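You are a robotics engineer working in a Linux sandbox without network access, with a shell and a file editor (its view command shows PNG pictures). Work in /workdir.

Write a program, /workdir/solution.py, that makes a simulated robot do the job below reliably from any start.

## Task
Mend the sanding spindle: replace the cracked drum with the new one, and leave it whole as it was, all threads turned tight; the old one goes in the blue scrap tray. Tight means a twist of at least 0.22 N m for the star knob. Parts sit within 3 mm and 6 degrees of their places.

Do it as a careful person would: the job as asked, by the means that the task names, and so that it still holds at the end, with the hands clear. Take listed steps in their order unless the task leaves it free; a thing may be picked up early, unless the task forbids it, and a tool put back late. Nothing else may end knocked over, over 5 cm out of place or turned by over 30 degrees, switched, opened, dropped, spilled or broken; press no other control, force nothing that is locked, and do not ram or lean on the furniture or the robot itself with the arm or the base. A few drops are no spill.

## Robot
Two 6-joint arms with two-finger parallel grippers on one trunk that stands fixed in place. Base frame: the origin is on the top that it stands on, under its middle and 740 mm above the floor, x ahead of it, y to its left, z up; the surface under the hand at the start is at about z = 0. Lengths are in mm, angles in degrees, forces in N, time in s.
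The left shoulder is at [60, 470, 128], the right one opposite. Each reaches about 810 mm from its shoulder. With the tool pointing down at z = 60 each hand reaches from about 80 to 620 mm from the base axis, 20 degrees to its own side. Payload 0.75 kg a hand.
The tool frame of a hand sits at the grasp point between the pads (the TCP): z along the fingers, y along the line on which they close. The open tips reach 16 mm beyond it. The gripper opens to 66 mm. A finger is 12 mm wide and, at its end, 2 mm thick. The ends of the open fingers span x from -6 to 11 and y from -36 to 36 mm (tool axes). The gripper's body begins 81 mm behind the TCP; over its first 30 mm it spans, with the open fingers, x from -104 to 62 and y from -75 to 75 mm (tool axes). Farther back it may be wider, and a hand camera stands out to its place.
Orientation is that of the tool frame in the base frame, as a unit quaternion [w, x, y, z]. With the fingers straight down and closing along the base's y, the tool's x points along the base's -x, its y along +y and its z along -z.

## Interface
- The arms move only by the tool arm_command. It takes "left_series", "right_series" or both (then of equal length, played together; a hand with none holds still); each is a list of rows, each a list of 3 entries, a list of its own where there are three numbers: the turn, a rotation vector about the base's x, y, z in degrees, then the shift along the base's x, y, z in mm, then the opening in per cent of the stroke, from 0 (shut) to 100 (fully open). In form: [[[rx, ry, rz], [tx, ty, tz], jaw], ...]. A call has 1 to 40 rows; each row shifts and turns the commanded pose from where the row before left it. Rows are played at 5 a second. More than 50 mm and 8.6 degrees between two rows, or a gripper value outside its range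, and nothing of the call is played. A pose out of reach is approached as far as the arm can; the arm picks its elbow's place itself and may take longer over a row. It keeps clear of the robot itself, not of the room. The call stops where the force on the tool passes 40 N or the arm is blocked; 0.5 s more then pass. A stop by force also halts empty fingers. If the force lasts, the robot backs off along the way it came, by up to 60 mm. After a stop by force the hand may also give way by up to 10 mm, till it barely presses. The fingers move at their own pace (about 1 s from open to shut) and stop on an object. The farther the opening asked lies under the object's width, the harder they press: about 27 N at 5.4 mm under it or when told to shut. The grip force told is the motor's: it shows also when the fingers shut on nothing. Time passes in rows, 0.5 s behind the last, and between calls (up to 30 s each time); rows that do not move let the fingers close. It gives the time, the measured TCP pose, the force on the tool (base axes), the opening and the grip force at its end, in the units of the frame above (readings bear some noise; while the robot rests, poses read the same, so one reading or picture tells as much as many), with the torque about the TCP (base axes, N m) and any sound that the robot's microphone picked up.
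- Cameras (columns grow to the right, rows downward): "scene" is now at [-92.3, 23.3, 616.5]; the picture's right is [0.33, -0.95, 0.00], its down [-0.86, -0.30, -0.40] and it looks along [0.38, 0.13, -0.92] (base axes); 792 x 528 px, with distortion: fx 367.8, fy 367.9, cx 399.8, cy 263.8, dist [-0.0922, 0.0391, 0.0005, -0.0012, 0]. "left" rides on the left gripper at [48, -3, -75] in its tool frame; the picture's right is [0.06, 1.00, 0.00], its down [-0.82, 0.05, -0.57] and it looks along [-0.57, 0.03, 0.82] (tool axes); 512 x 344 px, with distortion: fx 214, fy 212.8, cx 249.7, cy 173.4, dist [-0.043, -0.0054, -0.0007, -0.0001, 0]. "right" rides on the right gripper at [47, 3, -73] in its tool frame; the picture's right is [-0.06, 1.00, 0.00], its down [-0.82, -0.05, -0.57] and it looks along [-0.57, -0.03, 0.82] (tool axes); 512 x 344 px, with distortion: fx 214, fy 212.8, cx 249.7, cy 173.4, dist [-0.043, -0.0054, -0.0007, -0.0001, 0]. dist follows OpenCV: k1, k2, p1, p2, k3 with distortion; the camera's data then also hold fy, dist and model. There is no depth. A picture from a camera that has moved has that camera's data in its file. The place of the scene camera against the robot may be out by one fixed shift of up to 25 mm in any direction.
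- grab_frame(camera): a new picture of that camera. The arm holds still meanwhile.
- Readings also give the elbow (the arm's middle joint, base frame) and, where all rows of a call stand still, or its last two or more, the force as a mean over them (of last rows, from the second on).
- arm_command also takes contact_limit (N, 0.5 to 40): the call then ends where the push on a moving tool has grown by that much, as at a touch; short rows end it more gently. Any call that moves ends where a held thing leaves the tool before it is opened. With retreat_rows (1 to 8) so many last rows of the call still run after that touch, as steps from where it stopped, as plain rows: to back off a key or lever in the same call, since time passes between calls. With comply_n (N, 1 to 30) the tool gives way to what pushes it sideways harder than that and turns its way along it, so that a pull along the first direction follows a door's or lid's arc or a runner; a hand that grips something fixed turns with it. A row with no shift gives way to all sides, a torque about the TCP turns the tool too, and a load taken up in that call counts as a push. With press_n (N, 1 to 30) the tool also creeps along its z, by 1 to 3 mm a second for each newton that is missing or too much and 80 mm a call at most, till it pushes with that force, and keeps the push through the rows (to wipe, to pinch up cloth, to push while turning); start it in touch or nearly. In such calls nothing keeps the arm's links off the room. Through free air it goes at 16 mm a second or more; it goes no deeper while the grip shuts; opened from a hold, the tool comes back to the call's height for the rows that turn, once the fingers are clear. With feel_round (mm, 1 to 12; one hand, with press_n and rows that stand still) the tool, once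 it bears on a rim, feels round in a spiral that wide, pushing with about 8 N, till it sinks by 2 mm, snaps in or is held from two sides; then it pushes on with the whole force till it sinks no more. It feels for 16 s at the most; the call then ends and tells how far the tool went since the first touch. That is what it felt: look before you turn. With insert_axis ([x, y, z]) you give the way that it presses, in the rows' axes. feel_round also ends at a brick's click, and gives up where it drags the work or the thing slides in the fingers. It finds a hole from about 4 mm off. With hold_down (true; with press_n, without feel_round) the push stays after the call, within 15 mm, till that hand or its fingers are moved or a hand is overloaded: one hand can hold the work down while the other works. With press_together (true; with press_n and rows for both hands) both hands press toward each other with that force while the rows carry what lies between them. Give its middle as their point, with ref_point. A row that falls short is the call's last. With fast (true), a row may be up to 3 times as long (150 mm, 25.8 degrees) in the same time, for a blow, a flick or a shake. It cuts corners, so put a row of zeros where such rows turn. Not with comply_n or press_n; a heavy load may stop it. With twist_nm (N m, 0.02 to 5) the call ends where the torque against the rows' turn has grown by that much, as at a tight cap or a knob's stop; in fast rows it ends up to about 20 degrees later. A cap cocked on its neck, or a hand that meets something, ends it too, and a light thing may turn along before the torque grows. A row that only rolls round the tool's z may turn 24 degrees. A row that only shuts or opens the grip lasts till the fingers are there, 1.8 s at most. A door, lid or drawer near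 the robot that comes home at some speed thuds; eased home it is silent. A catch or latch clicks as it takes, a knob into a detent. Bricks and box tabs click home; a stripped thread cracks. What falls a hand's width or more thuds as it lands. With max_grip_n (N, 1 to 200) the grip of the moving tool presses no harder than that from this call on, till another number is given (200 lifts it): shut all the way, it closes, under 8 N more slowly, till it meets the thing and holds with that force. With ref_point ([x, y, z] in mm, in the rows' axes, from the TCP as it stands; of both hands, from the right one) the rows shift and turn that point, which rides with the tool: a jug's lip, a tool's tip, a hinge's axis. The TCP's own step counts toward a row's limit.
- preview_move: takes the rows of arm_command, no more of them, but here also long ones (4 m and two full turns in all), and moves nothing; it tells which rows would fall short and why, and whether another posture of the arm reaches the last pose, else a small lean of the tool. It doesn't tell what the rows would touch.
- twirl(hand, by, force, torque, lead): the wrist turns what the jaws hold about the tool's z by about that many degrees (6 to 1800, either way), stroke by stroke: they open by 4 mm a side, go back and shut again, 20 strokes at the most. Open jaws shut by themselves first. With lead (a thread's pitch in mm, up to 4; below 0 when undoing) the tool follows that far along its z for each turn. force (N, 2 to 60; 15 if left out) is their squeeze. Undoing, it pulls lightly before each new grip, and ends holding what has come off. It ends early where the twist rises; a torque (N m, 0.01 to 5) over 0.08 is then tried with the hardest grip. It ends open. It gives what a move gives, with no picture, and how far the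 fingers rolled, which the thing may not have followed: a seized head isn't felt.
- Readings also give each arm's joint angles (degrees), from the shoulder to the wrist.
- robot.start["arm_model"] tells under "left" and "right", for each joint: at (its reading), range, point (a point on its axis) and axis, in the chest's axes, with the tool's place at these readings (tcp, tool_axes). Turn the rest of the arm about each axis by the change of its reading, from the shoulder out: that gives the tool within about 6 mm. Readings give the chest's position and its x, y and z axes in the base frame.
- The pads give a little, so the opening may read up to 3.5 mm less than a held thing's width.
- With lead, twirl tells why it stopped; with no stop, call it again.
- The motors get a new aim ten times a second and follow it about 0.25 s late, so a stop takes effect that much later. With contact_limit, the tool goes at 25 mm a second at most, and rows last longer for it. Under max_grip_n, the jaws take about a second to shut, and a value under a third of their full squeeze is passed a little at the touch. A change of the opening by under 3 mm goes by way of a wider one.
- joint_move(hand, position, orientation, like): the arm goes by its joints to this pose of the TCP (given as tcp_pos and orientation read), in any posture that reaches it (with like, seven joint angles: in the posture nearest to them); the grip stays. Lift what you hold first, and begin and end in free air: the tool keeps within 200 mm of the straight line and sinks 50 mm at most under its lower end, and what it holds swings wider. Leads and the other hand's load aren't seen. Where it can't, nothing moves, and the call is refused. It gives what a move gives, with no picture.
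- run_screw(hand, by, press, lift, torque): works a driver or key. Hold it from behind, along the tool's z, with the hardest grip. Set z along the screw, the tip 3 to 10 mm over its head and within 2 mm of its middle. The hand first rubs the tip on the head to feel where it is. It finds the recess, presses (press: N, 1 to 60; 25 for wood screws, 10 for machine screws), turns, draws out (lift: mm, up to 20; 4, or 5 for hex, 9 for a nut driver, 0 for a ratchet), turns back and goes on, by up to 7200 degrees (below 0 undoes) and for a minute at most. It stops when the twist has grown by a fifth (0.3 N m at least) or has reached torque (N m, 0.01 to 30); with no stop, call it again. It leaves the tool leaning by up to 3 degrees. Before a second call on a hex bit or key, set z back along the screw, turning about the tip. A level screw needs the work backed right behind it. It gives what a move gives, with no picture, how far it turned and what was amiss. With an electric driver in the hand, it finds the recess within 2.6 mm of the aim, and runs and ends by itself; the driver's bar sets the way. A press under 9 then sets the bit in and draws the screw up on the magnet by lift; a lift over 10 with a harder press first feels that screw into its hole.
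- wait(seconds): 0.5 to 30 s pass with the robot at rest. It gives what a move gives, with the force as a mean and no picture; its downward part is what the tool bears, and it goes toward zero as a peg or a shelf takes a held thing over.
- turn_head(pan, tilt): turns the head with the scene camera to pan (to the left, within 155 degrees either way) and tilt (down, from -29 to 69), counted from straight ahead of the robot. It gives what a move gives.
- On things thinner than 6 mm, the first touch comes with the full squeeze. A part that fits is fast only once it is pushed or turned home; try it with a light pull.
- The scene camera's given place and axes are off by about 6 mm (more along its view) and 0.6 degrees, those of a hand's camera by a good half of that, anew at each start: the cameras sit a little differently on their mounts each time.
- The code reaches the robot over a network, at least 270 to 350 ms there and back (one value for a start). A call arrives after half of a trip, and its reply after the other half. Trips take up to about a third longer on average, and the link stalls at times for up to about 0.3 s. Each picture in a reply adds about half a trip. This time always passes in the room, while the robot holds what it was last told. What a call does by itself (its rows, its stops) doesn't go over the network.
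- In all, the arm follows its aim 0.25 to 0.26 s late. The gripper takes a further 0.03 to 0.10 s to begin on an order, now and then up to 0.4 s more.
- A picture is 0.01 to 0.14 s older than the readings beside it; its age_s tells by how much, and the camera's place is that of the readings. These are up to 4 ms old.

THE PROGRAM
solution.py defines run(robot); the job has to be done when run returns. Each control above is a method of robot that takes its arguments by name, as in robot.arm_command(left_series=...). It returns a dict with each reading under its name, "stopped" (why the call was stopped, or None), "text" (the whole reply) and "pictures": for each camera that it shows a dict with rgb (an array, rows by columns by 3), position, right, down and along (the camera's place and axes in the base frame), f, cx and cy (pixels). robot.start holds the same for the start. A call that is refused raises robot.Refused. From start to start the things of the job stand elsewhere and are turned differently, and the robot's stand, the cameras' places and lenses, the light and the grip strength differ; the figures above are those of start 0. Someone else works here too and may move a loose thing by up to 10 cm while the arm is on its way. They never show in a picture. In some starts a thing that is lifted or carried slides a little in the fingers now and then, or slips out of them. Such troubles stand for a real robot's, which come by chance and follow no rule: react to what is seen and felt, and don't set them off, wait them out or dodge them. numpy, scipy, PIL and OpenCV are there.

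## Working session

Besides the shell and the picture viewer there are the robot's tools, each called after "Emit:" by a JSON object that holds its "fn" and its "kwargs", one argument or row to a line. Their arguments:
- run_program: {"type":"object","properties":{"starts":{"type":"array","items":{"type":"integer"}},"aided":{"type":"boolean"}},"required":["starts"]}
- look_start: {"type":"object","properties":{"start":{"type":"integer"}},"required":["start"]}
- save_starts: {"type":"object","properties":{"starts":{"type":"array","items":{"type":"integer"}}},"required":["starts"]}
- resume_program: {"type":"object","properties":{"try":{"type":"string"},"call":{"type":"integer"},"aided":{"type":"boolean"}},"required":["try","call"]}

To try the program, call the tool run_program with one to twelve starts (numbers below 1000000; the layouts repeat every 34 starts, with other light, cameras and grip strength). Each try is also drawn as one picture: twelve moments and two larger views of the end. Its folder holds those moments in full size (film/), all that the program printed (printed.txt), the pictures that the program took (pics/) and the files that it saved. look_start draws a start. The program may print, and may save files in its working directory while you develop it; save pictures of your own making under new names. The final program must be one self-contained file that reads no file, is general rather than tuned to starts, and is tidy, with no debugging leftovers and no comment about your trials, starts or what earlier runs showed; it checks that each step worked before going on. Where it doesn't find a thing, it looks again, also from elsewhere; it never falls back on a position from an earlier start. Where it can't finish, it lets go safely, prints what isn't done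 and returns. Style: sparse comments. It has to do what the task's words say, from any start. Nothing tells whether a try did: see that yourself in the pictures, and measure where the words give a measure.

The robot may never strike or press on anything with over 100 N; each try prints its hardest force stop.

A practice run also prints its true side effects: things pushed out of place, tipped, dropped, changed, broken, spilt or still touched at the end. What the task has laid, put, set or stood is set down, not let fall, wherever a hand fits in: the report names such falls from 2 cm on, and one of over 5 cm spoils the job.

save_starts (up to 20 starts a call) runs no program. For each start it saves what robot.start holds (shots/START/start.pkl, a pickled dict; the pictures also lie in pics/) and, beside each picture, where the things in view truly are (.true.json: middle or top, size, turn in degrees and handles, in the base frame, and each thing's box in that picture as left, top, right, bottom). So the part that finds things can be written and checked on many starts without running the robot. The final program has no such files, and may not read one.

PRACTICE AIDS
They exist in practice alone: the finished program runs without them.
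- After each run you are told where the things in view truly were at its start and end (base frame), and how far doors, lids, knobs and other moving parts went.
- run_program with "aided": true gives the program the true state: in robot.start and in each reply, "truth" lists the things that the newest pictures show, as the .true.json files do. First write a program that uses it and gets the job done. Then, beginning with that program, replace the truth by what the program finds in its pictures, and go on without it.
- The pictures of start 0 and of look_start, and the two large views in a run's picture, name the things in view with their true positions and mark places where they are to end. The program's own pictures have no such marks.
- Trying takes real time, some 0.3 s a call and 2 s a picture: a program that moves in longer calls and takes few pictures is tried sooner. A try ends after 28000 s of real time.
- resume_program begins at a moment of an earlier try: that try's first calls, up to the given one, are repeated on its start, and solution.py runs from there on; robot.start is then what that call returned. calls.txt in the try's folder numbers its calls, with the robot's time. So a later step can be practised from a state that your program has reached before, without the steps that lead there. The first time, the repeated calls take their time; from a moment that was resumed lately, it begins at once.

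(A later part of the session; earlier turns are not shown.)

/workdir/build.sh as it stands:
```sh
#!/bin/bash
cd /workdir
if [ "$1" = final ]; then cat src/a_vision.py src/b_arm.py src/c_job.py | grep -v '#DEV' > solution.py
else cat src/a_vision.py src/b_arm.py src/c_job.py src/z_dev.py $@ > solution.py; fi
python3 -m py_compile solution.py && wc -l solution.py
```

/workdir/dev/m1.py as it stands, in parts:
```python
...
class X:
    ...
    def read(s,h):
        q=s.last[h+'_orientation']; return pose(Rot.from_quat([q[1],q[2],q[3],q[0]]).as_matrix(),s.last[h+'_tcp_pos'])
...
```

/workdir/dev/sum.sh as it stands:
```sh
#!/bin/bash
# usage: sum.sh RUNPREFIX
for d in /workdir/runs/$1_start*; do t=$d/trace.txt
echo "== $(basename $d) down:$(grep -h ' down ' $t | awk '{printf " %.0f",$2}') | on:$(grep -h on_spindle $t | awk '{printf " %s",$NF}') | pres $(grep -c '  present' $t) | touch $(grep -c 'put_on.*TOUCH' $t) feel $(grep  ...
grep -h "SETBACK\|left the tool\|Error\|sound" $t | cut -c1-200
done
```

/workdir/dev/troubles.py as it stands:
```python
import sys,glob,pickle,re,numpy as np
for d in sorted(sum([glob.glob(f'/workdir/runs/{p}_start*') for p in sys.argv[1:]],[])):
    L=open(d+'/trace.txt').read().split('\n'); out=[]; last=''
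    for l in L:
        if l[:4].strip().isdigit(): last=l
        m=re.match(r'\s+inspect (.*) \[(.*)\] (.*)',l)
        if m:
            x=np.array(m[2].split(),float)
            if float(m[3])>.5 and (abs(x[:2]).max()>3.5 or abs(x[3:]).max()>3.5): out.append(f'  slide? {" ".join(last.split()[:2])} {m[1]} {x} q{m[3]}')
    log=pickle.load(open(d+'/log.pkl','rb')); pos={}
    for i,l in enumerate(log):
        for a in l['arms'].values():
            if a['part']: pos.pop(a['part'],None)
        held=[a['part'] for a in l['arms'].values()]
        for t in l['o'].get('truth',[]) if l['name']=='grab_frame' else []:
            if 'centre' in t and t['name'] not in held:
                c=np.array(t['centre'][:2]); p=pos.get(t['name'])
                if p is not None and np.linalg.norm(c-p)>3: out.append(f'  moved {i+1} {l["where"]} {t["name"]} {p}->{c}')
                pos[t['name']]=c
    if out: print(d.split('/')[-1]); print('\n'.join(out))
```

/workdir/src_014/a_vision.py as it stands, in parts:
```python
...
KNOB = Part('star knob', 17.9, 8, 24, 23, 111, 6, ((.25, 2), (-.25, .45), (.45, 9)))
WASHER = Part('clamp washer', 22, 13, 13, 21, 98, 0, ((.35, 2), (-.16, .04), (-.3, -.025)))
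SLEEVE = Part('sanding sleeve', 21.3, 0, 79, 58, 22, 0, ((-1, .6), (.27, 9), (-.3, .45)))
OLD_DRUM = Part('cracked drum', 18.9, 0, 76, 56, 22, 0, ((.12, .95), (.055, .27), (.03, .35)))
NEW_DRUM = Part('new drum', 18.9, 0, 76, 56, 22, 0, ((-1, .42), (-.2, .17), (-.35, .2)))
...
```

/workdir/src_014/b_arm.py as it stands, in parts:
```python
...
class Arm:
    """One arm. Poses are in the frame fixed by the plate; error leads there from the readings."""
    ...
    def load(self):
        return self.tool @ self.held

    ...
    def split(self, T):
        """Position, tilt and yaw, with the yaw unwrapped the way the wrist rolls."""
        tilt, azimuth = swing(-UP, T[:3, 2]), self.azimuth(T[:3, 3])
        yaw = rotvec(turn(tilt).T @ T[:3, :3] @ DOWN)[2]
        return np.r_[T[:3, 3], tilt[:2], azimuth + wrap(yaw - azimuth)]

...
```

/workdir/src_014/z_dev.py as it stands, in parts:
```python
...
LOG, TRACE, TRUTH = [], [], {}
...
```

Emit:
{"fn": "run_program", "kwargs": {
  "starts": [18,19,20,22,23,24,25,26,27,28,29,30],
  "aided": true
}}

```text
start 18: the program ran to its end; ended at 727 s after 345 calls; force stops 0; side effects: none; picture: runs/016_start18/film.png
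truly, at the start (base frame, mm): new drum middle [-8.0, -305.0, 38.0], turned -179.0 degrees; sanding sleeve middle [180.0, -70.0, 61.0], turned -90.0 degrees; clamp washer middle [180.0, -70.0, 105.0], turned -90.0 degrees; star knob middle [180.0, -70.0, 123.0], turned -90.0 degrees; blue scrap tray top [120.0, 200.0, 4.0], turned -90.0 degrees; door lever middle [572.0, 712.0, 281.0], turned to -0.0 degrees (shut 0.0, open 40.0)
truly, at the end (base frame, mm): sanding sleeve middle [180.0, -71.0, 61.0], turned -90.0 degrees; clamp washer middle [180.0, -70.0, 104.0], turned -90.0 degrees; star knob middle [180.0, -70.0, 123.0], turned -144.0 degrees; cracked drum middle [119.0, 199.0, 42.0], turned -142.0 degrees; blue scrap tray top [120.0, 200.0, 4.0], turned -90.0 degrees; scrap tray middle [120.0, 200.0, 18.0], turned -90.0 degrees; leaflet middle [385.0, 19.0, 133.0], turned -85.0 degrees
truly, parts that move: door lever turns from 0 (shut) to 40 (open) degrees: -0 at the start, -0 to -0 on the way, -0 at the end
Done: new drum fitted, cracked drum in the tray, star knob tightened to 0.44 N m.

start 19: the program ran to its end; ended at 775 s after 378 calls; force stops 0; side effects: none; picture: runs/016_start19/film.png
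truly, at the start (base frame, mm): new drum middle [74.0, -289.0, 38.0], turned 173.0 degrees; sanding sleeve middle [180.0, -20.0, 61.0], turned -90.0 degrees; clamp washer middle [180.0, -20.0, 105.0], turned -90.0 degrees; star knob middle [180.0, -20.0, 123.0], turned -90.0 degrees; blue scrap tray top [120.0, 250.0, 4.0], turned -90.0 degrees; leaflet middle [378.0, 59.0, 133.0], turned -80.0 degrees; scrap tray middle [120.0, 250.0, 18.0], turned -90.0 degrees
truly, at the end (base frame, mm): sanding sleeve middle [180.0, -20.0, 61.0], turned -98.0 degrees; clamp washer middle [180.0, -20.0, 104.0], turned -90.0 degrees; star knob middle [180.0, -20.0, 123.0], turned -127.0 degrees; cracked drum middle [112.0, 247.0, 42.0], turned -100.0 degrees; scrap tray middle [120.0, 250.0, 18.0], turned -90.0 degrees; leaflet middle [378.0, 59.0, 133.0], turned -80.0 degrees
Done: new drum fitted, cracked drum in the tray, star knob tightened to 0.51 N m.

start 20: the program ran to its end; ended at 756 s after 367 calls; force stops 0; side effects: none; picture: runs/016_start20/film.png
truly, at the start (base frame, mm): new drum middle [119.0, -314.0, 38.0], turned 18.0 degrees; sanding sleeve middle [180.0, -70.0, 61.0], turned -90.0 degrees; clamp washer middle [180.0, -70.0, 105.0], turned -90.0 degrees; star knob middle [180.0, -70.0, 123.0], turned -90.0 degrees; blue scrap tray top [120.0, 200.0, 4.0], turned -90.0 degrees; leaflet middle [385.0, -121.0, 133.0], turned -89.0 degrees
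truly, at the end (base frame, mm): sanding sleeve middle [180.0, -70.0, 61.0], turned -59.0 degrees; clamp washer middle [180.0, -70.0, 104.0], turned -178.0 degrees; star knob middle [180.0, -70.0, 123.0], turned -94.0 degrees; cracked drum middle [115.0, 197.0, 42.0], turned -138.0 degrees; blue scrap tray top [120.0, 200.0, 4.0], turned -90.0 degrees; scrap tray middle [120.0, 200.0, 18.0], turned -90.0 degrees; leaflet middle [385.0, -121.0, 133.0], turned -89.0 degrees
Done: new drum fitted, cracked drum in the tray, star knob tightened to 0.47 N m.

start 22: the program ran to its end; ended at 712 s after 349 calls; force stops 0; side effects: none; picture: runs/016_start22/film.png
truly, at the start (base frame, mm): new drum middle [161.0, -270.0, 38.0], turned 106.0 degrees; sanding sleeve middle [180.0, -20.0, 61.0], turned -90.0 degrees; clamp washer middle [180.0, -20.0, 105.0], turned -90.0 degrees; star knob middle [180.0, -20.0, 123.0], turned -90.0 degrees; blue scrap tray top [120.0, 250.0, 4.0], turned -90.0 degrees; leaflet middle [358.0, 10.0, 133.0], turned -86.0 degrees; scrap tray middle [120.0, 250.0, 18.0], turned -90.0 degrees
truly, at the end (base frame, mm): new drum middle [180.0, -20.0, 60.0], turned -24.0 degrees; sanding sleeve middle [180.0, -21.0, 61.0], turned -137.0 degrees; clamp washer middle [180.0, -20.0, 104.0], turned -97.0 degrees; star knob middle [180.0, -20.0, 123.0], turned 24.0 degrees; cracked drum middle [116.0, 252.0, 42.0], turned -100.0 degrees; blue scrap tray top [120.0, 251.0, 4.0], turned -90.0 degrees; scrap tray middle [120.0, 251.0, 18.0], turned -90.0 degrees; leaflet middle [358.0, 10.0, 133.0], turned -86.0 degrees
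Done: new drum fitted, cracked drum in the tray, star knob tightened to 0.45 N m.

start 23: the program ran to its end; ended at 735 s after 361 calls; force stops 0; side effects: none; picture: runs/016_start23/film.png
truly, at the start (base frame, mm): new drum middle [154.0, -281.0, 38.0], turned 177.0 degrees; sanding sleeve middle [180.0, -20.0, 61.0], turned -90.0 degrees; clamp washer middle [180.0, -20.0, 105.0], turned -90.0 degrees; star knob middle [180.0, -20.0, 123.0], turned -90.0 degrees; blue scrap tray top [120.0, 250.0, 4.0], turned -90.0 degrees; leaflet middle [352.0, 75.0, 133.0], turned -87.0 degrees; scrap tray middle [120.0, 250.0, 18.0], turned -90.0 degrees
truly, at the end (base frame, mm): sanding sleeve middle [180.0, -21.0, 61.0], turned -88.0 degrees; clamp washer middle [180.0, -20.0, 104.0], turned 47.0 degrees; star knob middle [180.0, -20.0, 123.0], turned 56.0 degrees; cracked drum middle [118.0, 251.0, 42.0], turned -99.0 degrees; blue scrap tray top [120.0, 251.0, 4.0], turned -90.0 degrees; scrap tray middle [120.0, 251.0, 18.0], turned -90.0 degrees; leaflet middle [352.0, 75.0, 133.0], turned -87.0 degrees
Done: new drum fitted, cracked drum in the tray, star knob tightened to 0.45 N m.

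start 24: the program ran to its end; ended at 739 s after 359 calls; force stops 0; side effects: none; picture: runs/016_start24/film.png
truly, at the start (base frame, mm): new drum middle [214.0, -213.0, 38.0], turned 26.0 degrees; sanding sleeve middle [180.0, -20.0, 61.0], turned -90.0 degrees; clamp washer middle [180.0, -20.0, 105.0], turned -90.0 degrees; star knob middle [180.0, -20.0, 123.0], turned -90.0 degrees; blue scrap tray top [120.0, 250.0, 4.0], turned -90.0 degrees; leaflet middle [354.0, 52.0, 133.0], turned -87.0 degrees; scrap tray middle [120.0, 250.0, 18.0], turned -90.0 degrees
truly, at the end (base frame, mm): sanding sleeve middle [179.0, -20.0, 61.0], turned -128.0 degrees; clamp washer middle [180.0, -20.0, 104.0], turned -89.0 degrees; star knob middle [180.0, -20.0, 123.0], turned -148.0 degrees; cracked drum middle [115.0, 249.0, 42.0], turned -104.0 degrees; blue scrap tray top [119.0, 251.0, 4.0], turned -90.0 degrees; scrap tray middle [119.0, 251.0, 18.0], turned -90.0 degrees; leaflet middle [354.0, 52.0, 133.0], turned -87.0 degrees
Done: new drum fitted, cracked drum in the tray, star knob tightened to 0.43 N m.

start 25: the program ran to its end; ended at 740 s after 361 calls; force stops 0; side effects: none; picture: runs/016_start25/film.png
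truly, at the start (base frame, mm): new drum middle [204.0, -134.0, 38.0], turned 83.0 degrees; sanding sleeve middle [180.0, -20.0, 61.0], turned -90.0 degrees; clamp washer middle [180.0, -20.0, 105.0], turned -90.0 degrees; star knob middle [180.0, -20.0, 123.0], turned -90.0 degrees; blue scrap tray top [120.0, 250.0, 4.0], turned -90.0 degrees; leaflet middle [381.0, -72.0, 133.0], turned -82.0 degrees; scrap tray middle [120.0, 250.0, 18.0], turned -90.0 degrees
truly, at the end (base frame, mm): sanding sleeve middle [180.0, -21.0, 61.0], turned -87.0 degrees; clamp washer middle [180.0, -20.0, 104.0], turned -90.0 degrees; star knob middle [180.0, -20.0, 123.0], turned 132.0 degrees; cracked drum middle [116.0, 247.0, 42.0], turned -101.0 degrees; blue scrap tray top [120.0, 251.0, 4.0], turned -90.0 degrees; scrap tray middle [120.0, 251.0, 18.0], turned -90.0 degrees; leaflet middle [381.0, -72.0, 133.0], turned -82.0 degrees
Done: new drum fitted, cracked drum in the tray, star knob tightened to 0.44 N m.

start 26: the program ran to its end; ended at 726 s after 354 calls; force stops 0; side effects: none; picture: runs/016_start26/film.png
truly, at the start (base frame, mm): new drum middle [101.0, -220.0, 38.0], turned 153.0 degrees; sanding sleeve middle [180.0, -20.0, 61.0], turned -90.0 degrees; clamp washer middle [180.0, -20.0, 105.0], turned -90.0 degrees; star knob middle [180.0, -20.0, 123.0], turned -90.0 degrees; blue scrap tray top [120.0, 250.0, 4.0], turned -90.0 degrees; leaflet middle [383.0, 67.0, 133.0], turned -81.0 degrees; scrap tray middle [120.0, 250.0, 18.0], turned -90.0 degrees
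truly, at the end (base frame, mm): new drum middle [180.0, -20.0, 60.0], turned 46.0 degrees; sanding sleeve middle [180.0, -21.0, 61.0], turned -68.0 degrees; clamp washer middle [180.0, -20.0, 104.0], turned -90.0 degrees; star knob middle [180.0, -20.0, 123.0], turned -103.0 degrees; cracked drum middle [121.0, 253.0, 42.0], turned -106.0 degrees; blue scrap tray top [120.0, 250.0, 4.0], turned -90.0 degrees; scrap tray middle [120.0, 250.0, 18.0], turned -90.0 degrees; leaflet middle [383.0, 67.0, 133.0], turned -81.0 degrees
Done: new drum fitted, cracked drum in the tray, star knob tightened to 0.48 N m.

start 27: the program ran to its end; ended at 771 s after 376 calls; force stops 0; side effects: none; picture: runs/016_start27/film.png
truly, at the start (base frame, mm): new drum middle [157.0, -220.0, 38.0], turned 96.0 degrees; sanding sleeve middle [180.0, -20.0, 61.0], turned -90.0 degrees; clamp washer middle [180.0, -20.0, 105.0], turned -90.0 degrees; star knob middle [180.0, -20.0, 123.0], turned -90.0 degrees; blue scrap tray top [120.0, 250.0, 4.0], turned -90.0 degrees; leaflet middle [397.0, -74.0, 133.0], turned -86.0 degrees; scrap tray middle [120.0, 250.0, 18.0], turned -90.0 degrees
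truly, at the end (base frame, mm): new drum middle [180.0, -20.0, 60.0], turned -15.0 degrees; sanding sleeve middle [180.0, -20.0, 61.0], turned -88.0 degrees; clamp washer middle [180.0, -20.0, 104.0], turned -1.0 degrees; star knob middle [180.0, -20.0, 123.0], turned -159.0 degrees; cracked drum middle [117.0, 252.0, 42.0], turned -103.0 degrees; blue scrap tray top [119.0, 251.0, 4.0], turned -90.0 degrees; scrap tray middle [119.0, 251.0, 18.0], turned -90.0 degrees; leaflet middle [397.0, -74.0, 133.0], turned -86.0 degrees
Done: new drum fitted, cracked drum in the tray, star knob tightened to 0.44 N m.

start 28: the program ran to its end; ended at 767 s after 361 calls; force stops 0; side effects: none; picture: runs/016_start28/film.png
truly, at the start (base frame, mm): new drum middle [42.0, -239.0, 38.0], turned -20.0 degrees; sanding sleeve middle [180.0, -20.0, 61.0], turned -90.0 degrees; clamp washer middle [180.0, -20.0, 105.0], turned -90.0 degrees; star knob middle [180.0, -20.0, 123.0], turned -90.0 degrees; blue scrap tray top [120.0, 250.0, 4.0], turned -90.0 degrees; leaflet middle [410.0, -20.0, 133.0], turned -89.0 degrees; scrap tray middle [120.0, 250.0, 18.0], turned -90.0 degrees
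truly, at the end (base frame, mm): sanding sleeve middle [180.0, -21.0, 61.0], turned -88.0 degrees; clamp washer middle [180.0, -20.0, 104.0], turned -80.0 degrees; star knob middle [180.0, -20.0, 123.0], turned -85.0 degrees; cracked drum middle [118.0, 249.0, 42.0], turned -103.0 degrees; blue scrap tray top [120.0, 251.0, 4.0], turned -90.0 degrees; scrap tray middle [120.0, 251.0, 18.0], turned -90.0 degrees; leaflet middle [410.0, -20.0, 133.0], turned -89.0 degrees
Done: new drum fitted, cracked drum in the tray, star knob tightened to 0.42 N m.

start 29: the program ran to its end; ended at 770 s after 358 calls; force stops 0; side effects: none; picture: runs/016_start29/film.png
truly, at the start (base frame, mm): new drum middle [54.0, -138.0, 38.0], turned -179.0 degrees; sanding sleeve middle [180.0, -20.0, 61.0], turned -90.0 degrees; clamp washer middle [180.0, -20.0, 105.0], turned -90.0 degrees; star knob middle [180.0, -20.0, 123.0], turned -90.0 degrees; blue scrap tray top [120.0, 250.0, 4.0], turned -90.0 degrees; leaflet middle [401.0, -125.0, 133.0], turned -85.0 degrees; scrap tray middle [120.0, 250.0, 18.0], turned -90.0 degrees
truly, at the end (base frame, mm): new drum middle [180.0, -20.0, 60.0], turned 142.0 degrees; sanding sleeve middle [180.0, -20.0, 61.0], turned -89.0 degrees; clamp washer middle [180.0, -20.0, 104.0], turned -90.0 degrees; star knob middle [180.0, -20.0, 123.0], turned 0.0 degrees; cracked drum middle [120.0, 252.0, 42.0], turned -102.0 degrees; blue scrap tray top [120.0, 251.0, 4.0], turned -90.0 degrees; scrap tray middle [120.0, 251.0, 18.0], turned -90.0 degrees; leaflet middle [401.0, -125.0, 133.0], turned -85.0 degrees
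Setback: the star knob is no longer where it was.
Done: new drum fitted, cracked drum in the tray, star knob tightened to 0.45 N m.

start 30: the program ran to its end; ended at 709 s after 345 calls; force stops 0; side effects: none; picture: runs/016_start30/film.png
truly, at the start (base frame, mm): new drum middle [38.0, -274.0, 38.0], turned -101.0 degrees; sanding sleeve middle [180.0, -20.0, 61.0], turned -90.0 degrees; clamp washer middle [180.0, -20.0, 105.0], turned -90.0 degrees; star knob middle [180.0, -20.0, 123.0], turned -90.0 degrees; blue scrap tray top [120.0, 250.0, 4.0], turned -90.0 degrees; leaflet middle [379.0, 59.0, 133.0], turned -83.0 degrees; scrap tray middle [120.0, 250.0, 18.0], turned -90.0 degrees
truly, at the end (base frame, mm): sanding sleeve middle [180.0, -21.0, 61.0], turned -89.0 degrees; clamp washer middle [180.0, -20.0, 104.0], turned -90.0 degrees; star knob middle [180.0, -20.0, 123.0], turned -86.0 degrees; cracked drum middle [119.0, 249.0, 42.0], turned -102.0 degrees; blue scrap tray top [119.0, 252.0, 4.0], turned -90.0 degrees; scrap tray middle [119.0, 252.0, 18.0], turned -90.0 degrees; leaflet middle [379.0, 59.0, 133.0], turned -83.0 degrees
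Done: new drum fitted, cracked drum in the tray, star knob tightened to 0.48 N m.
```

```bash
cd /workdir; mkdir -p src_016 && cp src/*.py src_016/; bash dev/sum.sh 016 | cut -c1-260; sed -i "s/m=re.match(r'\\\\s+inspect (.\*) \\\\\[(.\*)\\\\\] (.\*)',l)/m=re.match(r'\\\\s+inspect (.*) \\\\[(.*)\\\\].* (.*)',l)/" dev/troubles.py; grep -n "re.match" dev/troubles.py; python3 dev/troubles.py 016 | cut -c1-160
```

```text
== 016_start18 down: 0 -1 1 1 | on: 0.86 1.00 0.00 0.95 | pres 10 | touch 4 feel 0 | insp-fail 0 |  twists [15.0 44.0] 111.00   knob [ 0.6 0.0 -1.6] 0.79 111.00
== 016_start19 down: 1 3 1 4 | on: 0.84 1.00 0.00 0.90 | pres 13 | touch 10 feel 0 | insp-fail 0 |  twists [20.0 34.0 41.0 51.0] 111.00   knob [ 0.9 0.8 -2.3] 1.00 111.00
== 016_start20 down: 87 -1 -1 1 3 | on: 0.83 1.00 0.00 1.00 | pres 13 | touch 11 feel 1 | insp-fail 0 |  twists [22.0 35.0 47.0] 111.00   knob [ 0.2 0.8 -0.7] 1.00 111.00
== 016_start22 down: -0 -0 2 3 | on: 0.83 1.00 0.00 0.85 | pres 13 | touch 5 feel 0 | insp-fail 0 |  twists [23.0 36.0 41.0 45.0] 111.00   knob [ 0.2 0.6 -1.7] 0.83 111.00
== 016_start23 down: -0 1 2 2 | on: 0.84 1.00 0.01 1.00 | pres 9 | touch 10 feel 0 | insp-fail 0 |  twists [15.0 37.0 45.0] 111.00   knob [ 0.6 0.4 -0.8] 0.98 111.00
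== 016_start24 down: 0 0 3 -1 | on: 0.84 1.00 0.00 1.00 | pres 11 | touch 6 feel 0 | insp-fail 0 |  twists [17.0 43.0] 111.00   knob [-0.3 0.3 -1.9] 0.94 111.00
== 016_start25 down: 0 -1 2 1 | on: 0.84 1.00 0.00 1.00 | pres 14 | touch 5 feel 0 | insp-fail 0 |  twists [ 6.0 44.0] 111.00   knob [-0.1 0.5 -0.3] 0.98 111.00
== 016_start26 down: 0 -0 2 -1 | on: 0.86 1.00 0.01 1.00 | pres 9 | touch 8 feel 0 | insp-fail 0 |  twists [13.0 37.0 48.0] 111.00   knob [ 0.2 0.7 -1.1] 0.90 111.00
== 016_start27 down: 0 -1 -2 -0 | on: 0.87 1.00 0.04 1.00 | pres 13 | touch 16 feel 0 | insp-fail 0 |  twists [15.0 44.0] 111.00   knob [-0.0 0.5 -0.8] 0.90 111.00
== 016_start28 down: 1 -0 3 5 -2 | on: 0.86 1.00 0.00 0.90 | pres 8 | touch 10 feel 1 | insp-fail 0 |  twists [16.0 42.0] 111.00   knob [ 0.3 0.1 -2.0] 0.79 111.00
== 016_start29 down: -1 0 2 -1 | on: 0.85 1.00 0.00 0.00 0.90 | pres 11 | touch 4 feel 0 | insp-fail 0 |  twists [17.0 45.0] 111.00   knob [ 0.2 0.9 -0.9] 0.96 111.00
        SETBACK the star knob is no longer where it was
== 016_start30 down: -0 1 3 -1 | on: 0.84 1.00 0.00 1.00 | pres 8 | touch 5 feel 0 | insp-fail 0 |  twists [14.0 41.0 48.0] 111.00   knob [-0.1 0.3 -0.8] 0.98 111.00
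6:        m=re.match(r'\s+inspect (.*) \[(.*)\].* (.*)',l)
016_start19
  slide? 61 fix<inspect star knob [-0.1  0.   0.  -4.6  0.1 -1.1] q0.92
  slide? 116 fix<inspect<set_down sanding sleeve [-1.8  0.5  0.  -1.2 -1.8 -4.6] q0.89
  slide? 174 fix<inspect<present new drum [-0.2 -0.1 -0.  -0.1 -0.2 -3.7] q0.75
  slide? 251 fix<inspect<present clamp washer [ 0.   0.3 -0.  -0.2 -0.1 -6. ] q0.60
016_start22
  slide? 111 fix<inspect<set_down sanding sleeve [-0.9  0.8  0.  -1.4 -0.9 -6.1] q0.84
016_start23
  moved 241 fix<pick clamp washer [  73. -188.]->[ 108. -147.]
016_start24
  moved 195 fix<pick sanding sleeve [ 141. -266.]->[ 191. -212.]
016_start25
  slide? 207 fix<inspect<present sanding sleeve [-0.1 -0.4 -0.   0.2 -0.2 -5.2] q0.72
016_start26
  slide? 111 fix<inspect sanding sleeve [ 0.1 -1.5  0.   1.4 -0.1 -5.7] q0.69
016_start27
  slide? 108 fix<inspect sanding sleeve [ 1.3 -0.6  0.   4.3  0.9 -1.9] q0.73
016_start29
  moved 257 fix<pick star knob [ 178. -189.]->[ 127. -148.]
```

```bash
cd /workdir && cat > src/x_exp.py <<'EOF'
# dev only: lets go of a part in mid-carry to exercise the recovery
_plain = _run
def _run(robot):
    rng = np.random.default_rng(int(abs(np.array(robot.start['pictures']['scene']['position']) @ [1000, 7919, 31]) * 10) + 1)
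    parts = [KNOB, SLEEVE, OLD_DRUM, NEW_DRUM, KNOB, SLEEVE, WASHER]
    plan = {}
    for k in rng.choice(len(parts), 2, replace=False):
        plan[parts[k]] = int(rng.integers(1, 3)) if parts[k] in (KNOB, SLEEVE, WASHER) else 1
    TRACE.append('PLAN ' + str({p.name: n for p, n in plan.items()}))
    count = {}
    travel, series, take = Arm.travel, Arm.series, Arm.take
    def _take(self, part, place):
        take(self, part, place); count[part] = count.get(part, 0) + 1
    def _travel(self, goal, settle=False):
        self.drop = self.part is not None and plan.get(self.part) == count.get(self.part)
        if self.drop: del plan[self.part]
        try: travel(self, goal, settle)
        finally: self.drop = False
    def _series(self, rows):
        s = series(self, rows)
        if getattr(self, 'drop', False):
            r = s[self.name + '_series']; k = int(rng.uniform(0, .8) * len(r)); self.drop = False
            TRACE.append(f'        DROP {self.part.name} at row {k} of {len(r)}')
            for row in r[k:k + 3]: row[2] = min(100., (self.width + 8) / .66)
            r += [[[0, 0, 0], [0, 0, 0], 0.]] * min(3, 40 - len(r))
        return s
    Arm.travel, Arm.series, Arm.take = _travel, _series, _take
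    _plain(robot)
EOF
./build.sh src/x_exp.py
```

```text
1335 solution.py
```

Emit:
{"fn": "run_program", "kwargs": {
  "starts": [31,32,33,34,35,36,37,38,39,40,41,42],
  "aided": true
}}

```text
start 31: the program ran to its end; ended at 764 s after 358 calls; force stops 0; side effects: ss drum old was dropped, not set down; picture: runs/017_start31/film.png
truly, at the start (base frame, mm): new drum middle [133.0, -268.0, 38.0], turned 76.0 degrees; sanding sleeve middle [180.0, -70.0, 61.0], turned -90.0 degrees; clamp washer middle [180.0, -70.0, 105.0], turned -90.0 degrees; star knob middle [180.0, -70.0, 123.0], turned -90.0 degrees; blue scrap tray top [120.0, 200.0, 4.0], turned -90.0 degrees; door lever middle [572.0, 712.0, 281.0], turned to -0.0 degrees (shut 0.0, open 40.0); leaflet middle [376.0, -82.0, 133.0], turned -99.0 degrees
truly, at the end (base frame, mm): new drum middle [180.0, -70.0, 60.0], turned -3.0 degrees; sanding sleeve middle [180.0, -70.0, 61.0], turned -90.0 degrees; clamp washer middle [180.0, -69.0, 104.0], turned -90.0 degrees; star knob middle [180.0, -70.0, 123.0], turned -107.0 degrees; cracked drum middle [119.0, 191.0, 23.0], turned -179.0 degrees; blue scrap tray top [120.0, 204.0, 4.0], turned -90.0 degrees; scrap tray middle [120.0, 204.0, 18.0], turned -90.0 degrees; leaflet middle [376.0, -82.0, 133.0], turned -99.0 degrees
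truly, parts that move: door lever turns from 0 (shut) to 40 (open) degrees: -0 at the start, -0 to -0 on the way, -0 at the end
Setback: the cracked drum slipped out of the fingers.
Setback: the star knob slipped out of the fingers.
Done: new drum fitted, cracked drum in the tray, star knob tightened to 0.43 N m.

start 32: the program ran to its end; ended at 351 s after 177 calls; force stops 0; side effects: none; picture: runs/017_start32/film.png
truly, at the start (base frame, mm): new drum middle [70.0, -141.0, 38.0], turned -20.0 degrees; sanding sleeve middle [180.0, -70.0, 61.0], turned -90.0 degrees; clamp washer middle [180.0, -70.0, 105.0], turned -90.0 degrees; star knob middle [180.0, -70.0, 123.0], turned -90.0 degrees; blue scrap tray top [120.0, 200.0, 4.0], turned -90.0 degrees; leaflet middle [419.0, -149.0, 133.0], turned -92.0 degrees; scrap tray middle [120.0, 200.0, 18.0], turned -90.0 degrees
truly, at the end (base frame, mm): new drum middle [85.0, -90.0, 31.0], turned 149.0 degrees; sanding sleeve middle [234.0, -326.0, 39.0], turned 12.0 degrees; clamp washer middle [235.0, -231.0, 7.0], turned 20.0 degrees; star knob middle [123.0, -230.0, 12.0], turned 179.0 degrees; cracked drum middle [120.0, 199.0, 42.0], turned -162.0 degrees; blue scrap tray top [120.0, 200.0, 4.0], turned -90.0 degrees; scrap tray middle [120.0, 200.0, 18.0], turned -90.0 degrees; leaflet middle [419.0, -149.0, 133.0], turned -92.0 degrees
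Setback: the new drum slipped out of the fingers.
Stopped, as the new drum is out of reach. Not done: the new drum is not in its place; the sanding sleeve is not in its place; the clamp washer is not in its place; the star knob is not in its place; the star knob is not tightened.

start 33: the program ran to its end; ended at 830 s after 392 calls; force stops 0; side effects: none; picture: runs/017_start33/film.png
truly, at the start (base frame, mm): new drum middle [80.0, -89.0, 38.0], turned -32.0 degrees; sanding sleeve middle [180.0, -20.0, 61.0], turned -90.0 degrees; clamp washer middle [180.0, -20.0, 105.0], turned -90.0 degrees; star knob middle [180.0, -20.0, 123.0], turned -90.0 degrees; blue scrap tray top [120.0, 250.0, 4.0], turned -90.0 degrees; leaflet middle [381.0, -133.0, 133.0], turned -83.0 degrees; scrap tray middle [120.0, 250.0, 18.0], turned -90.0 degrees
truly, at the end (base frame, mm): new drum middle [180.0, -20.0, 60.0], turned 16.0 degrees; sanding sleeve middle [180.0, -20.0, 61.0], turned 162.0 degrees; clamp washer middle [180.0, -20.0, 104.0], turned -89.0 degrees; star knob middle [180.0, -20.0, 123.0], turned -148.0 degrees; cracked drum middle [116.0, 246.0, 42.0], turned -101.0 degrees; blue scrap tray top [119.0, 250.0, 4.0], turned -90.0 degrees; scrap tray middle [119.0, 250.0, 18.0], turned -90.0 degrees; leaflet middle [381.0, -133.0, 133.0], turned -83.0 degrees
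Setback: the sanding sleeve slipped out of the fingers.
Setback: the sanding sleeve is no longer where it was.
Done: new drum fitted, cracked drum in the tray, star knob tightened to 0.44 N m.

start 34: the program ran to its end; ended at 811 s after 379 calls; force stops 0; side effects: none; picture: runs/017_start34/film.png
truly, at the start (base frame, mm): new drum middle [193.0, -207.0, 38.0], turned -36.0 degrees; sanding sleeve middle [180.0, -20.0, 61.0], turned -90.0 degrees; clamp washer middle [180.0, -20.0, 105.0], turned -90.0 degrees; star knob middle [180.0, -20.0, 123.0], turned -90.0 degrees; blue scrap tray top [120.0, 250.0, 4.0], turned -90.0 degrees; leaflet middle [401.0, -4.0, 133.0], turned -94.0 degrees; scrap tray middle [120.0, 250.0, 18.0], turned -90.0 degrees
truly, at the end (base frame, mm): new drum middle [180.0, -20.0, 60.0], turned 154.0 degrees; sanding sleeve middle [180.0, -20.0, 61.0], turned -176.0 degrees; clamp washer middle [180.0, -20.0, 104.0], turned -46.0 degrees; star knob middle [180.0, -20.0, 123.0], turned -149.0 degrees; cracked drum middle [116.0, 248.0, 42.0], turned -91.0 degrees; blue scrap tray top [120.0, 250.0, 4.0], turned -90.0 degrees; scrap tray middle [120.0, 250.0, 18.0], turned -90.0 degrees; leaflet middle [401.0, -4.0, 133.0], turned -94.0 degrees
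Setback: the sanding sleeve slipped out of the fingers.
Setback: the cracked drum slipped out of the fingers.
Setback: the clamp washer is no longer where it was.
Done: new drum fitted, cracked drum in the tray, star knob tightened to 0.43 N m.

start 35: the program ran to its end; ended at 813 s after 395 calls; force stops 0; side effects: none; picture: runs/017_start35/film.png
truly, at the start (base frame, mm): new drum middle [161.0, -137.0, 38.0], turned 55.0 degrees; sanding sleeve middle [180.0, -20.0, 61.0], turned -90.0 degrees; clamp washer middle [180.0, -20.0, 105.0], turned -90.0 degrees; star knob middle [180.0, -20.0, 123.0], turned -90.0 degrees; blue scrap tray top [120.0, 250.0, 4.0], turned -90.0 degrees; leaflet middle [403.0, -12.0, 133.0], turned -87.0 degrees; scrap tray middle [120.0, 250.0, 18.0], turned -90.0 degrees
truly, at the end (base frame, mm): sanding sleeve middle [180.0, -21.0, 61.0], turned -88.0 degrees; clamp washer middle [180.0, -20.0, 104.0], turned -117.0 degrees; star knob middle [180.0, -20.0, 123.0], turned -136.0 degrees; cracked drum middle [118.0, 258.0, 42.0], turned -110.0 degrees; blue scrap tray top [119.0, 259.0, 4.0], turned -89.0 degrees; scrap tray middle [119.0, 259.0, 18.0], turned -89.0 degrees; leaflet middle [403.0, -12.0, 133.0], turned -87.0 degrees
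Setback: the clamp washer slipped out of the fingers.
Setback: the cracked drum slipped out of the fingers.
Setback: the clamp washer slipped out of the fingers.
Done: new drum fitted, cracked drum in the tray, star knob tightened to 0.42 N m.

start 36: the program ran to its end; ended at 904 s after 436 calls; force stops 0; side effects: none; picture: runs/017_start36/film.png
truly, at the start (base frame, mm): new drum middle [22.0, -196.0, 38.0], turned -44.0 degrees; sanding sleeve middle [180.0, -20.0, 61.0], turned -90.0 degrees; clamp washer middle [180.0, -20.0, 105.0], turned -90.0 degrees; star knob middle [180.0, -20.0, 123.0], turned -90.0 degrees; blue scrap tray top [120.0, 250.0, 4.0], turned -90.0 degrees; leaflet middle [355.0, 66.0, 133.0], turned -88.0 degrees; scrap tray middle [120.0, 250.0, 18.0], turned -90.0 degrees
truly, at the end (base frame, mm): new drum middle [180.0, -20.0, 60.0], turned -171.0 degrees; sanding sleeve middle [180.0, -21.0, 61.0], turned -109.0 degrees; clamp washer middle [180.0, -20.0, 104.0], turned -126.0 degrees; star knob middle [180.0, -20.0, 123.0], turned -104.0 degrees; cracked drum middle [119.0, 251.0, 42.0], turned -103.0 degrees; blue scrap tray top [120.0, 250.0, 4.0], turned -90.0 degrees; scrap tray middle [120.0, 250.0, 18.0], turned -90.0 degrees; leaflet middle [355.0, 66.0, 133.0], turned -88.0 degrees
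Setback: the clamp washer slipped out of the fingers.
Setback: the new drum slipped out of the fingers.
Setback: the new drum is no longer where it was.
Setback: the fingers did not get down to the new drum.
Setback: the clamp washer is no longer where it was.
Setback: the star knob is no longer where it was.
Done: new drum fitted, cracked drum in the tray, star knob tightened to 0.54 N m.

start 37: the program ran to its end; ended at 210 s after 95 calls; force stops 0; side effects: ss knob on the floor; picture: runs/017_start37/film.png
truly, at the start (base frame, mm): new drum middle [190.0, -197.0, 38.0], turned 7.0 degrees; sanding sleeve middle [180.0, -20.0, 61.0], turned -90.0 degrees; clamp washer middle [180.0, -20.0, 105.0], turned -90.0 degrees; star knob middle [180.0, -20.0, 123.0], turned -90.0 degrees; blue scrap tray top [120.0, 250.0, 4.0], turned -90.0 degrees; leaflet middle [376.0, 73.0, 133.0], turned -87.0 degrees; scrap tray middle [120.0, 250.0, 18.0], turned -90.0 degrees
truly, at the end (base frame, mm): new drum middle [190.0, -197.0, 38.0], turned 7.0 degrees; sanding sleeve middle [180.0, -20.0, 61.0], turned -90.0 degrees; clamp washer middle [180.0, -20.0, 105.0], turned -90.0 degrees; star knob middle [-191.0, -88.0, -728.0], turned 36.0 degrees; blue scrap tray top [120.0, 250.0, 4.0], turned -90.0 degrees; scrap tray middle [120.0, 250.0, 18.0], turned -90.0 degrees; leaflet middle [376.0, 73.0, 133.0], turned -87.0 degrees
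Setback: the star knob slipped out of the fingers.
Stopped, as the star knob was not found. Not done: the cracked drum is not in the tray; the new drum is not in its place; the sanding sleeve is not in its place; the clamp washer is not in its place; the star knob is not in its place; the star knob is not tightened.

start 38: the program ran to its end; ended at 345 s after 169 calls; force stops 0; side effects: none; picture: runs/017_start38/film.png
truly, at the start (base frame, mm): new drum middle [95.0, -226.0, 38.0], turned -135.0 degrees; sanding sleeve middle [180.0, -20.0, 61.0], turned -90.0 degrees; clamp washer middle [180.0, -20.0, 105.0], turned -90.0 degrees; star knob middle [180.0, -20.0, 123.0], turned -90.0 degrees; blue scrap tray top [120.0, 250.0, 4.0], turned -90.0 degrees; leaflet middle [367.0, -41.0, 133.0], turned -85.0 degrees; scrap tray middle [120.0, 250.0, 18.0], turned -90.0 degrees
truly, at the end (base frame, mm): new drum middle [141.0, -41.0, 38.0], turned -172.0 degrees; sanding sleeve middle [270.0, -332.0, 39.0], turned 20.0 degrees; clamp washer middle [200.0, -273.0, 7.0], turned 0.0 degrees; star knob middle [173.0, -191.0, 12.0], turned -93.0 degrees; cracked drum middle [121.0, 251.0, 42.0], turned -103.0 degrees; blue scrap tray top [120.0, 251.0, 4.0], turned -90.0 degrees; scrap tray middle [120.0, 251.0, 18.0], turned -90.0 degrees; leaflet middle [367.0, -41.0, 133.0], turned -85.0 degrees
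Setback: the new drum slipped out of the fingers.
Stopped, as the new drum is out of reach. Not done: the new drum is not in its place; the sanding sleeve is not in its place; the clamp washer is not in its place; the star knob is not in its place; the star knob is not tightened.

start 39: the program ran to its end; ended at 371 s after 177 calls; force stops 0; side effects: none; picture: runs/017_start39/film.png
truly, at the start (base frame, mm): new drum middle [159.0, -237.0, 38.0], turned 128.0 degrees; sanding sleeve middle [180.0, -20.0, 61.0], turned -90.0 degrees; clamp washer middle [180.0, -20.0, 105.0], turned -90.0 degrees; star knob middle [180.0, -20.0, 123.0], turned -90.0 degrees; blue scrap tray top [120.0, 250.0, 4.0], turned -90.0 degrees; leaflet middle [420.0, -102.0, 133.0], turned -90.0 degrees; scrap tray middle [120.0, 250.0, 18.0], turned -90.0 degrees
truly, at the end (base frame, mm): new drum middle [135.0, -277.0, 19.0], turned 148.0 degrees; sanding sleeve middle [240.0, -266.0, 39.0], turned 30.0 degrees; clamp washer middle [88.0, -187.0, 7.0], turned -102.0 degrees; star knob middle [231.0, -184.0, 12.0], turned -67.0 degrees; cracked drum middle [116.0, 248.0, 42.0], turned -98.0 degrees; blue scrap tray top [119.0, 252.0, 4.0], turned -90.0 degrees; scrap tray middle [119.0, 252.0, 18.0], turned -90.0 degrees; leaflet middle [420.0, -102.0, 133.0], turned -90.0 degrees
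Setback: the new drum slipped out of the fingers.
Stopped, as the new drum is out of reach. Not done: the new drum is not in its place; the sanding sleeve is not in its place; the clamp washer is not in its place; the star knob is not in its place; the star knob is not tightened.

start 40: the program ran to its end; ended at 844 s after 402 calls; force stops 0; side effects: none; picture: runs/017_start40/film.png
truly, at the start (base frame, mm): new drum middle [246.0, -171.0, 38.0], turned 116.0 degrees; sanding sleeve middle [180.0, -20.0, 61.0], turned -90.0 degrees; clamp washer middle [180.0, -20.0, 105.0], turned -90.0 degrees; star knob middle [180.0, -20.0, 123.0], turned -90.0 degrees; blue scrap tray top [120.0, 250.0, 4.0], turned -90.0 degrees; leaflet middle [385.0, 107.0, 133.0], turned -97.0 degrees; scrap tray middle [120.0, 250.0, 18.0], turned -90.0 degrees
truly, at the end (base frame, mm): new drum middle [180.0, -20.0, 60.0], turned 14.0 degrees; sanding sleeve middle [180.0, -20.0, 61.0], turned -87.0 degrees; clamp washer middle [180.0, -20.0, 104.0], turned -88.0 degrees; star knob middle [180.0, -20.0, 123.0], turned -75.0 degrees; cracked drum middle [123.0, 254.0, 42.0], turned -102.0 degrees; blue scrap tray top [119.0, 251.0, 4.0], turned -90.0 degrees; scrap tray middle [119.0, 251.0, 18.0], turned -90.0 degrees; leaflet middle [385.0, 107.0, 133.0], turned -97.0 degrees
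Setback: the sanding sleeve slipped out of the fingers.
Setback: the star knob slipped out of the fingers.
Setback: the star knob is no longer where it was.
Done: new drum fitted, cracked drum in the tray, star knob tightened to 0.49 N m.

start 41: the program ran to its end; ended at 574 s after 288 calls; force stops 0; side effects: none; picture: runs/017_start41/film.png
truly, at the start (base frame, mm): new drum middle [132.0, -191.0, 38.0], turned 136.0 degrees; sanding sleeve middle [180.0, -20.0, 61.0], turned -90.0 degrees; clamp washer middle [180.0, -20.0, 105.0], turned -90.0 degrees; star knob middle [180.0, -20.0, 123.0], turned -90.0 degrees; blue scrap tray top [120.0, 250.0, 4.0], turned -90.0 degrees; leaflet middle [389.0, -6.0, 133.0], turned -84.0 degrees; scrap tray middle [120.0, 250.0, 18.0], turned -90.0 degrees
truly, at the end (base frame, mm): sanding sleeve middle [180.0, -20.0, 61.0], turned -112.0 degrees; clamp washer middle [180.0, -20.0, 105.0], turned -41.0 degrees; star knob middle [296.0, -90.0, 23.0], turned 164.0 degrees; cracked drum middle [119.0, 247.0, 42.0], turned -102.0 degrees; blue scrap tray top [120.0, 250.0, 4.0], turned -90.0 degrees; scrap tray middle [120.0, 250.0, 18.0], turned -90.0 degrees; leaflet middle [389.0, -6.0, 133.0], turned -84.0 degrees
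Setback: the star knob slipped out of the fingers.
Setback: the sanding sleeve is no longer where it was.
Setback: the sanding sleeve slipped out of the fingers.
Stopped, as the star knob is out of reach. Not done: the star knob is not in its place; the star knob is not tightened.

start 42: the program ran to its end; ended at 548 s after 282 calls; force stops 0; side effects: none; picture: runs/017_start42/film.png
truly, at the start (base frame, mm): new drum middle [24.0, -227.0, 38.0], turned -144.0 degrees; sanding sleeve middle [180.0, -20.0, 61.0], turned -90.0 degrees; clamp washer middle [180.0, -20.0, 105.0], turned -90.0 degrees; star knob middle [180.0, -20.0, 123.0], turned -90.0 degrees; blue scrap tray top [120.0, 250.0, 4.0], turned -90.0 degrees; leaflet middle [359.0, -132.0, 133.0], turned -103.0 degrees; scrap tray middle [120.0, 250.0, 18.0], turned -90.0 degrees
truly, at the end (base frame, mm): sanding sleeve middle [180.0, -21.0, 61.0], turned -135.0 degrees; clamp washer middle [180.0, -20.0, 105.0], turned -89.0 degrees; star knob middle [97.0, -360.0, 12.0], turned -10.0 degrees; cracked drum middle [120.0, 251.0, 42.0], turned -103.0 degrees; blue scrap tray top [119.0, 252.0, 4.0], turned -90.0 degrees; scrap tray middle [119.0, 252.0, 18.0], turned -90.0 degrees; leaflet middle [359.0, -132.0, 133.0], turned -103.0 degrees
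Setback: the star knob slipped out of the fingers.
Setback: the sanding sleeve slipped out of the fingers.
Stopped, as the star knob is out of reach. Not done: the star knob is not in its place; the star knob is not tightened.
```

```bash
cd /workdir && python3 - <<'EOF'
import sys,glob,pickle,numpy as np
for d in sorted(glob.glob('runs/017_start*')):
    L=open(d+'/trace.txt').read().split('\n'); log=pickle.load(open(d+'/log.pkl','rb'))
    print(d, L[0])
    last=0
    for l in L:
        if l[:4].strip().isdigit(): last=int(l[:4])
        if 'slipped' in l and 'SETBACK' in l:
            name=l.split('the ')[1].split(' slipped')[0]
            t=next((t for x in log[last:] for t in x['o'].get('truth',[]) if t['name']==name and x['name']=='grab_frame'),None)
            print('   ',last,name,t and (t['centre'],'tilt',t['tilt'],'yaw',t['yaw']))
EOF
```

```text
runs/017_start31 PLAN {'star knob': 2, 'cracked drum': 1}
    138 cracked drum ([119.0, 191.0, 23.0], 'tilt', 90, 'yaw', -179.0)
    251 star knob ([70.0, -223.0, 12.0], 'tilt', 0, 'yaw', 160.0)
runs/017_start32 PLAN {'new drum': 1, 'star knob': 2}
    171 new drum ([85.0, -90.0, 31.0], 'tilt', 111, 'yaw', 149.0)
runs/017_start33 PLAN {'sanding sleeve': 1}
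    112 sanding sleeve ([171.0, -324.0, 21.0], 'tilt', 90, 'yaw', 50.0)
runs/017_start34 PLAN {'sanding sleeve': 1, 'cracked drum': 1}
    111 sanding sleeve ([152.0, -198.0, 39.0], 'tilt', 0, 'yaw', -26.0)
    136 cracked drum ([180.0, -20.0, 60.0], 'tilt', 0, 'yaw', -78.0)
runs/017_start35 PLAN {'clamp washer': 1, 'cracked drum': 1}
    84 clamp washer ([109.0, -145.0, 7.0], 'tilt', 0, 'yaw', -43.0)
    135 cracked drum ([137.0, 156.0, 38.0], 'tilt', 0, 'yaw', -90.0)
    251 clamp washer ([134.0, -167.0, 7.0], 'tilt', 0, 'yaw', -47.0)
runs/017_start36 PLAN {'clamp washer': 1, 'new drum': 1}
    83 clamp washer ([259.0, -170.0, 7.0], 'tilt', 0, 'yaw', 85.0)
    158 new drum ([-15.0, -254.0, 19.0], 'tilt', 90, 'yaw', -39.0)
runs/017_start37 PLAN {'cracked drum': 1, 'star knob': 1}
    59 star knob ([-191.0, -88.0, -728.0], 'tilt', 180, 'yaw', 36.0)
runs/017_start38 PLAN {'star knob': 2, 'new drum': 1}
    163 new drum ([141.0, -41.0, 38.0], 'tilt', 90, 'yaw', -172.0)
runs/017_start39 PLAN {'new drum': 1, 'sanding sleeve': 2}
    171 new drum ([135.0, -277.0, 19.0], 'tilt', 90, 'yaw', 148.0)
runs/017_start40 PLAN {'star knob': 2, 'sanding sleeve': 1}
    116 sanding sleeve ([180.0, -21.0, 61.0], 'tilt', 0, 'yaw', -88.0)
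    285 star knob ([130.0, -183.0, 12.0], 'tilt', 0, 'yaw', -177.0)
runs/017_start41 PLAN {'star knob': 1, 'sanding sleeve': 2}
    59 star knob ([296.0, -90.0, 23.0], 'tilt', 123, 'yaw', 164.0)
    210 sanding sleeve ([0.0, -220.0, 39.0], 'tilt', 0, 'yaw', -63.0)
runs/017_start42 PLAN {'star knob': 1, 'sanding sleeve': 1}
    63 star knob ([97.0, -360.0, 12.0], 'tilt', 0, 'yaw', -10.0)
    109 sanding sleeve ([104.0, -231.0, 21.0], 'tilt', 90, 'yaw', 15.0)
```

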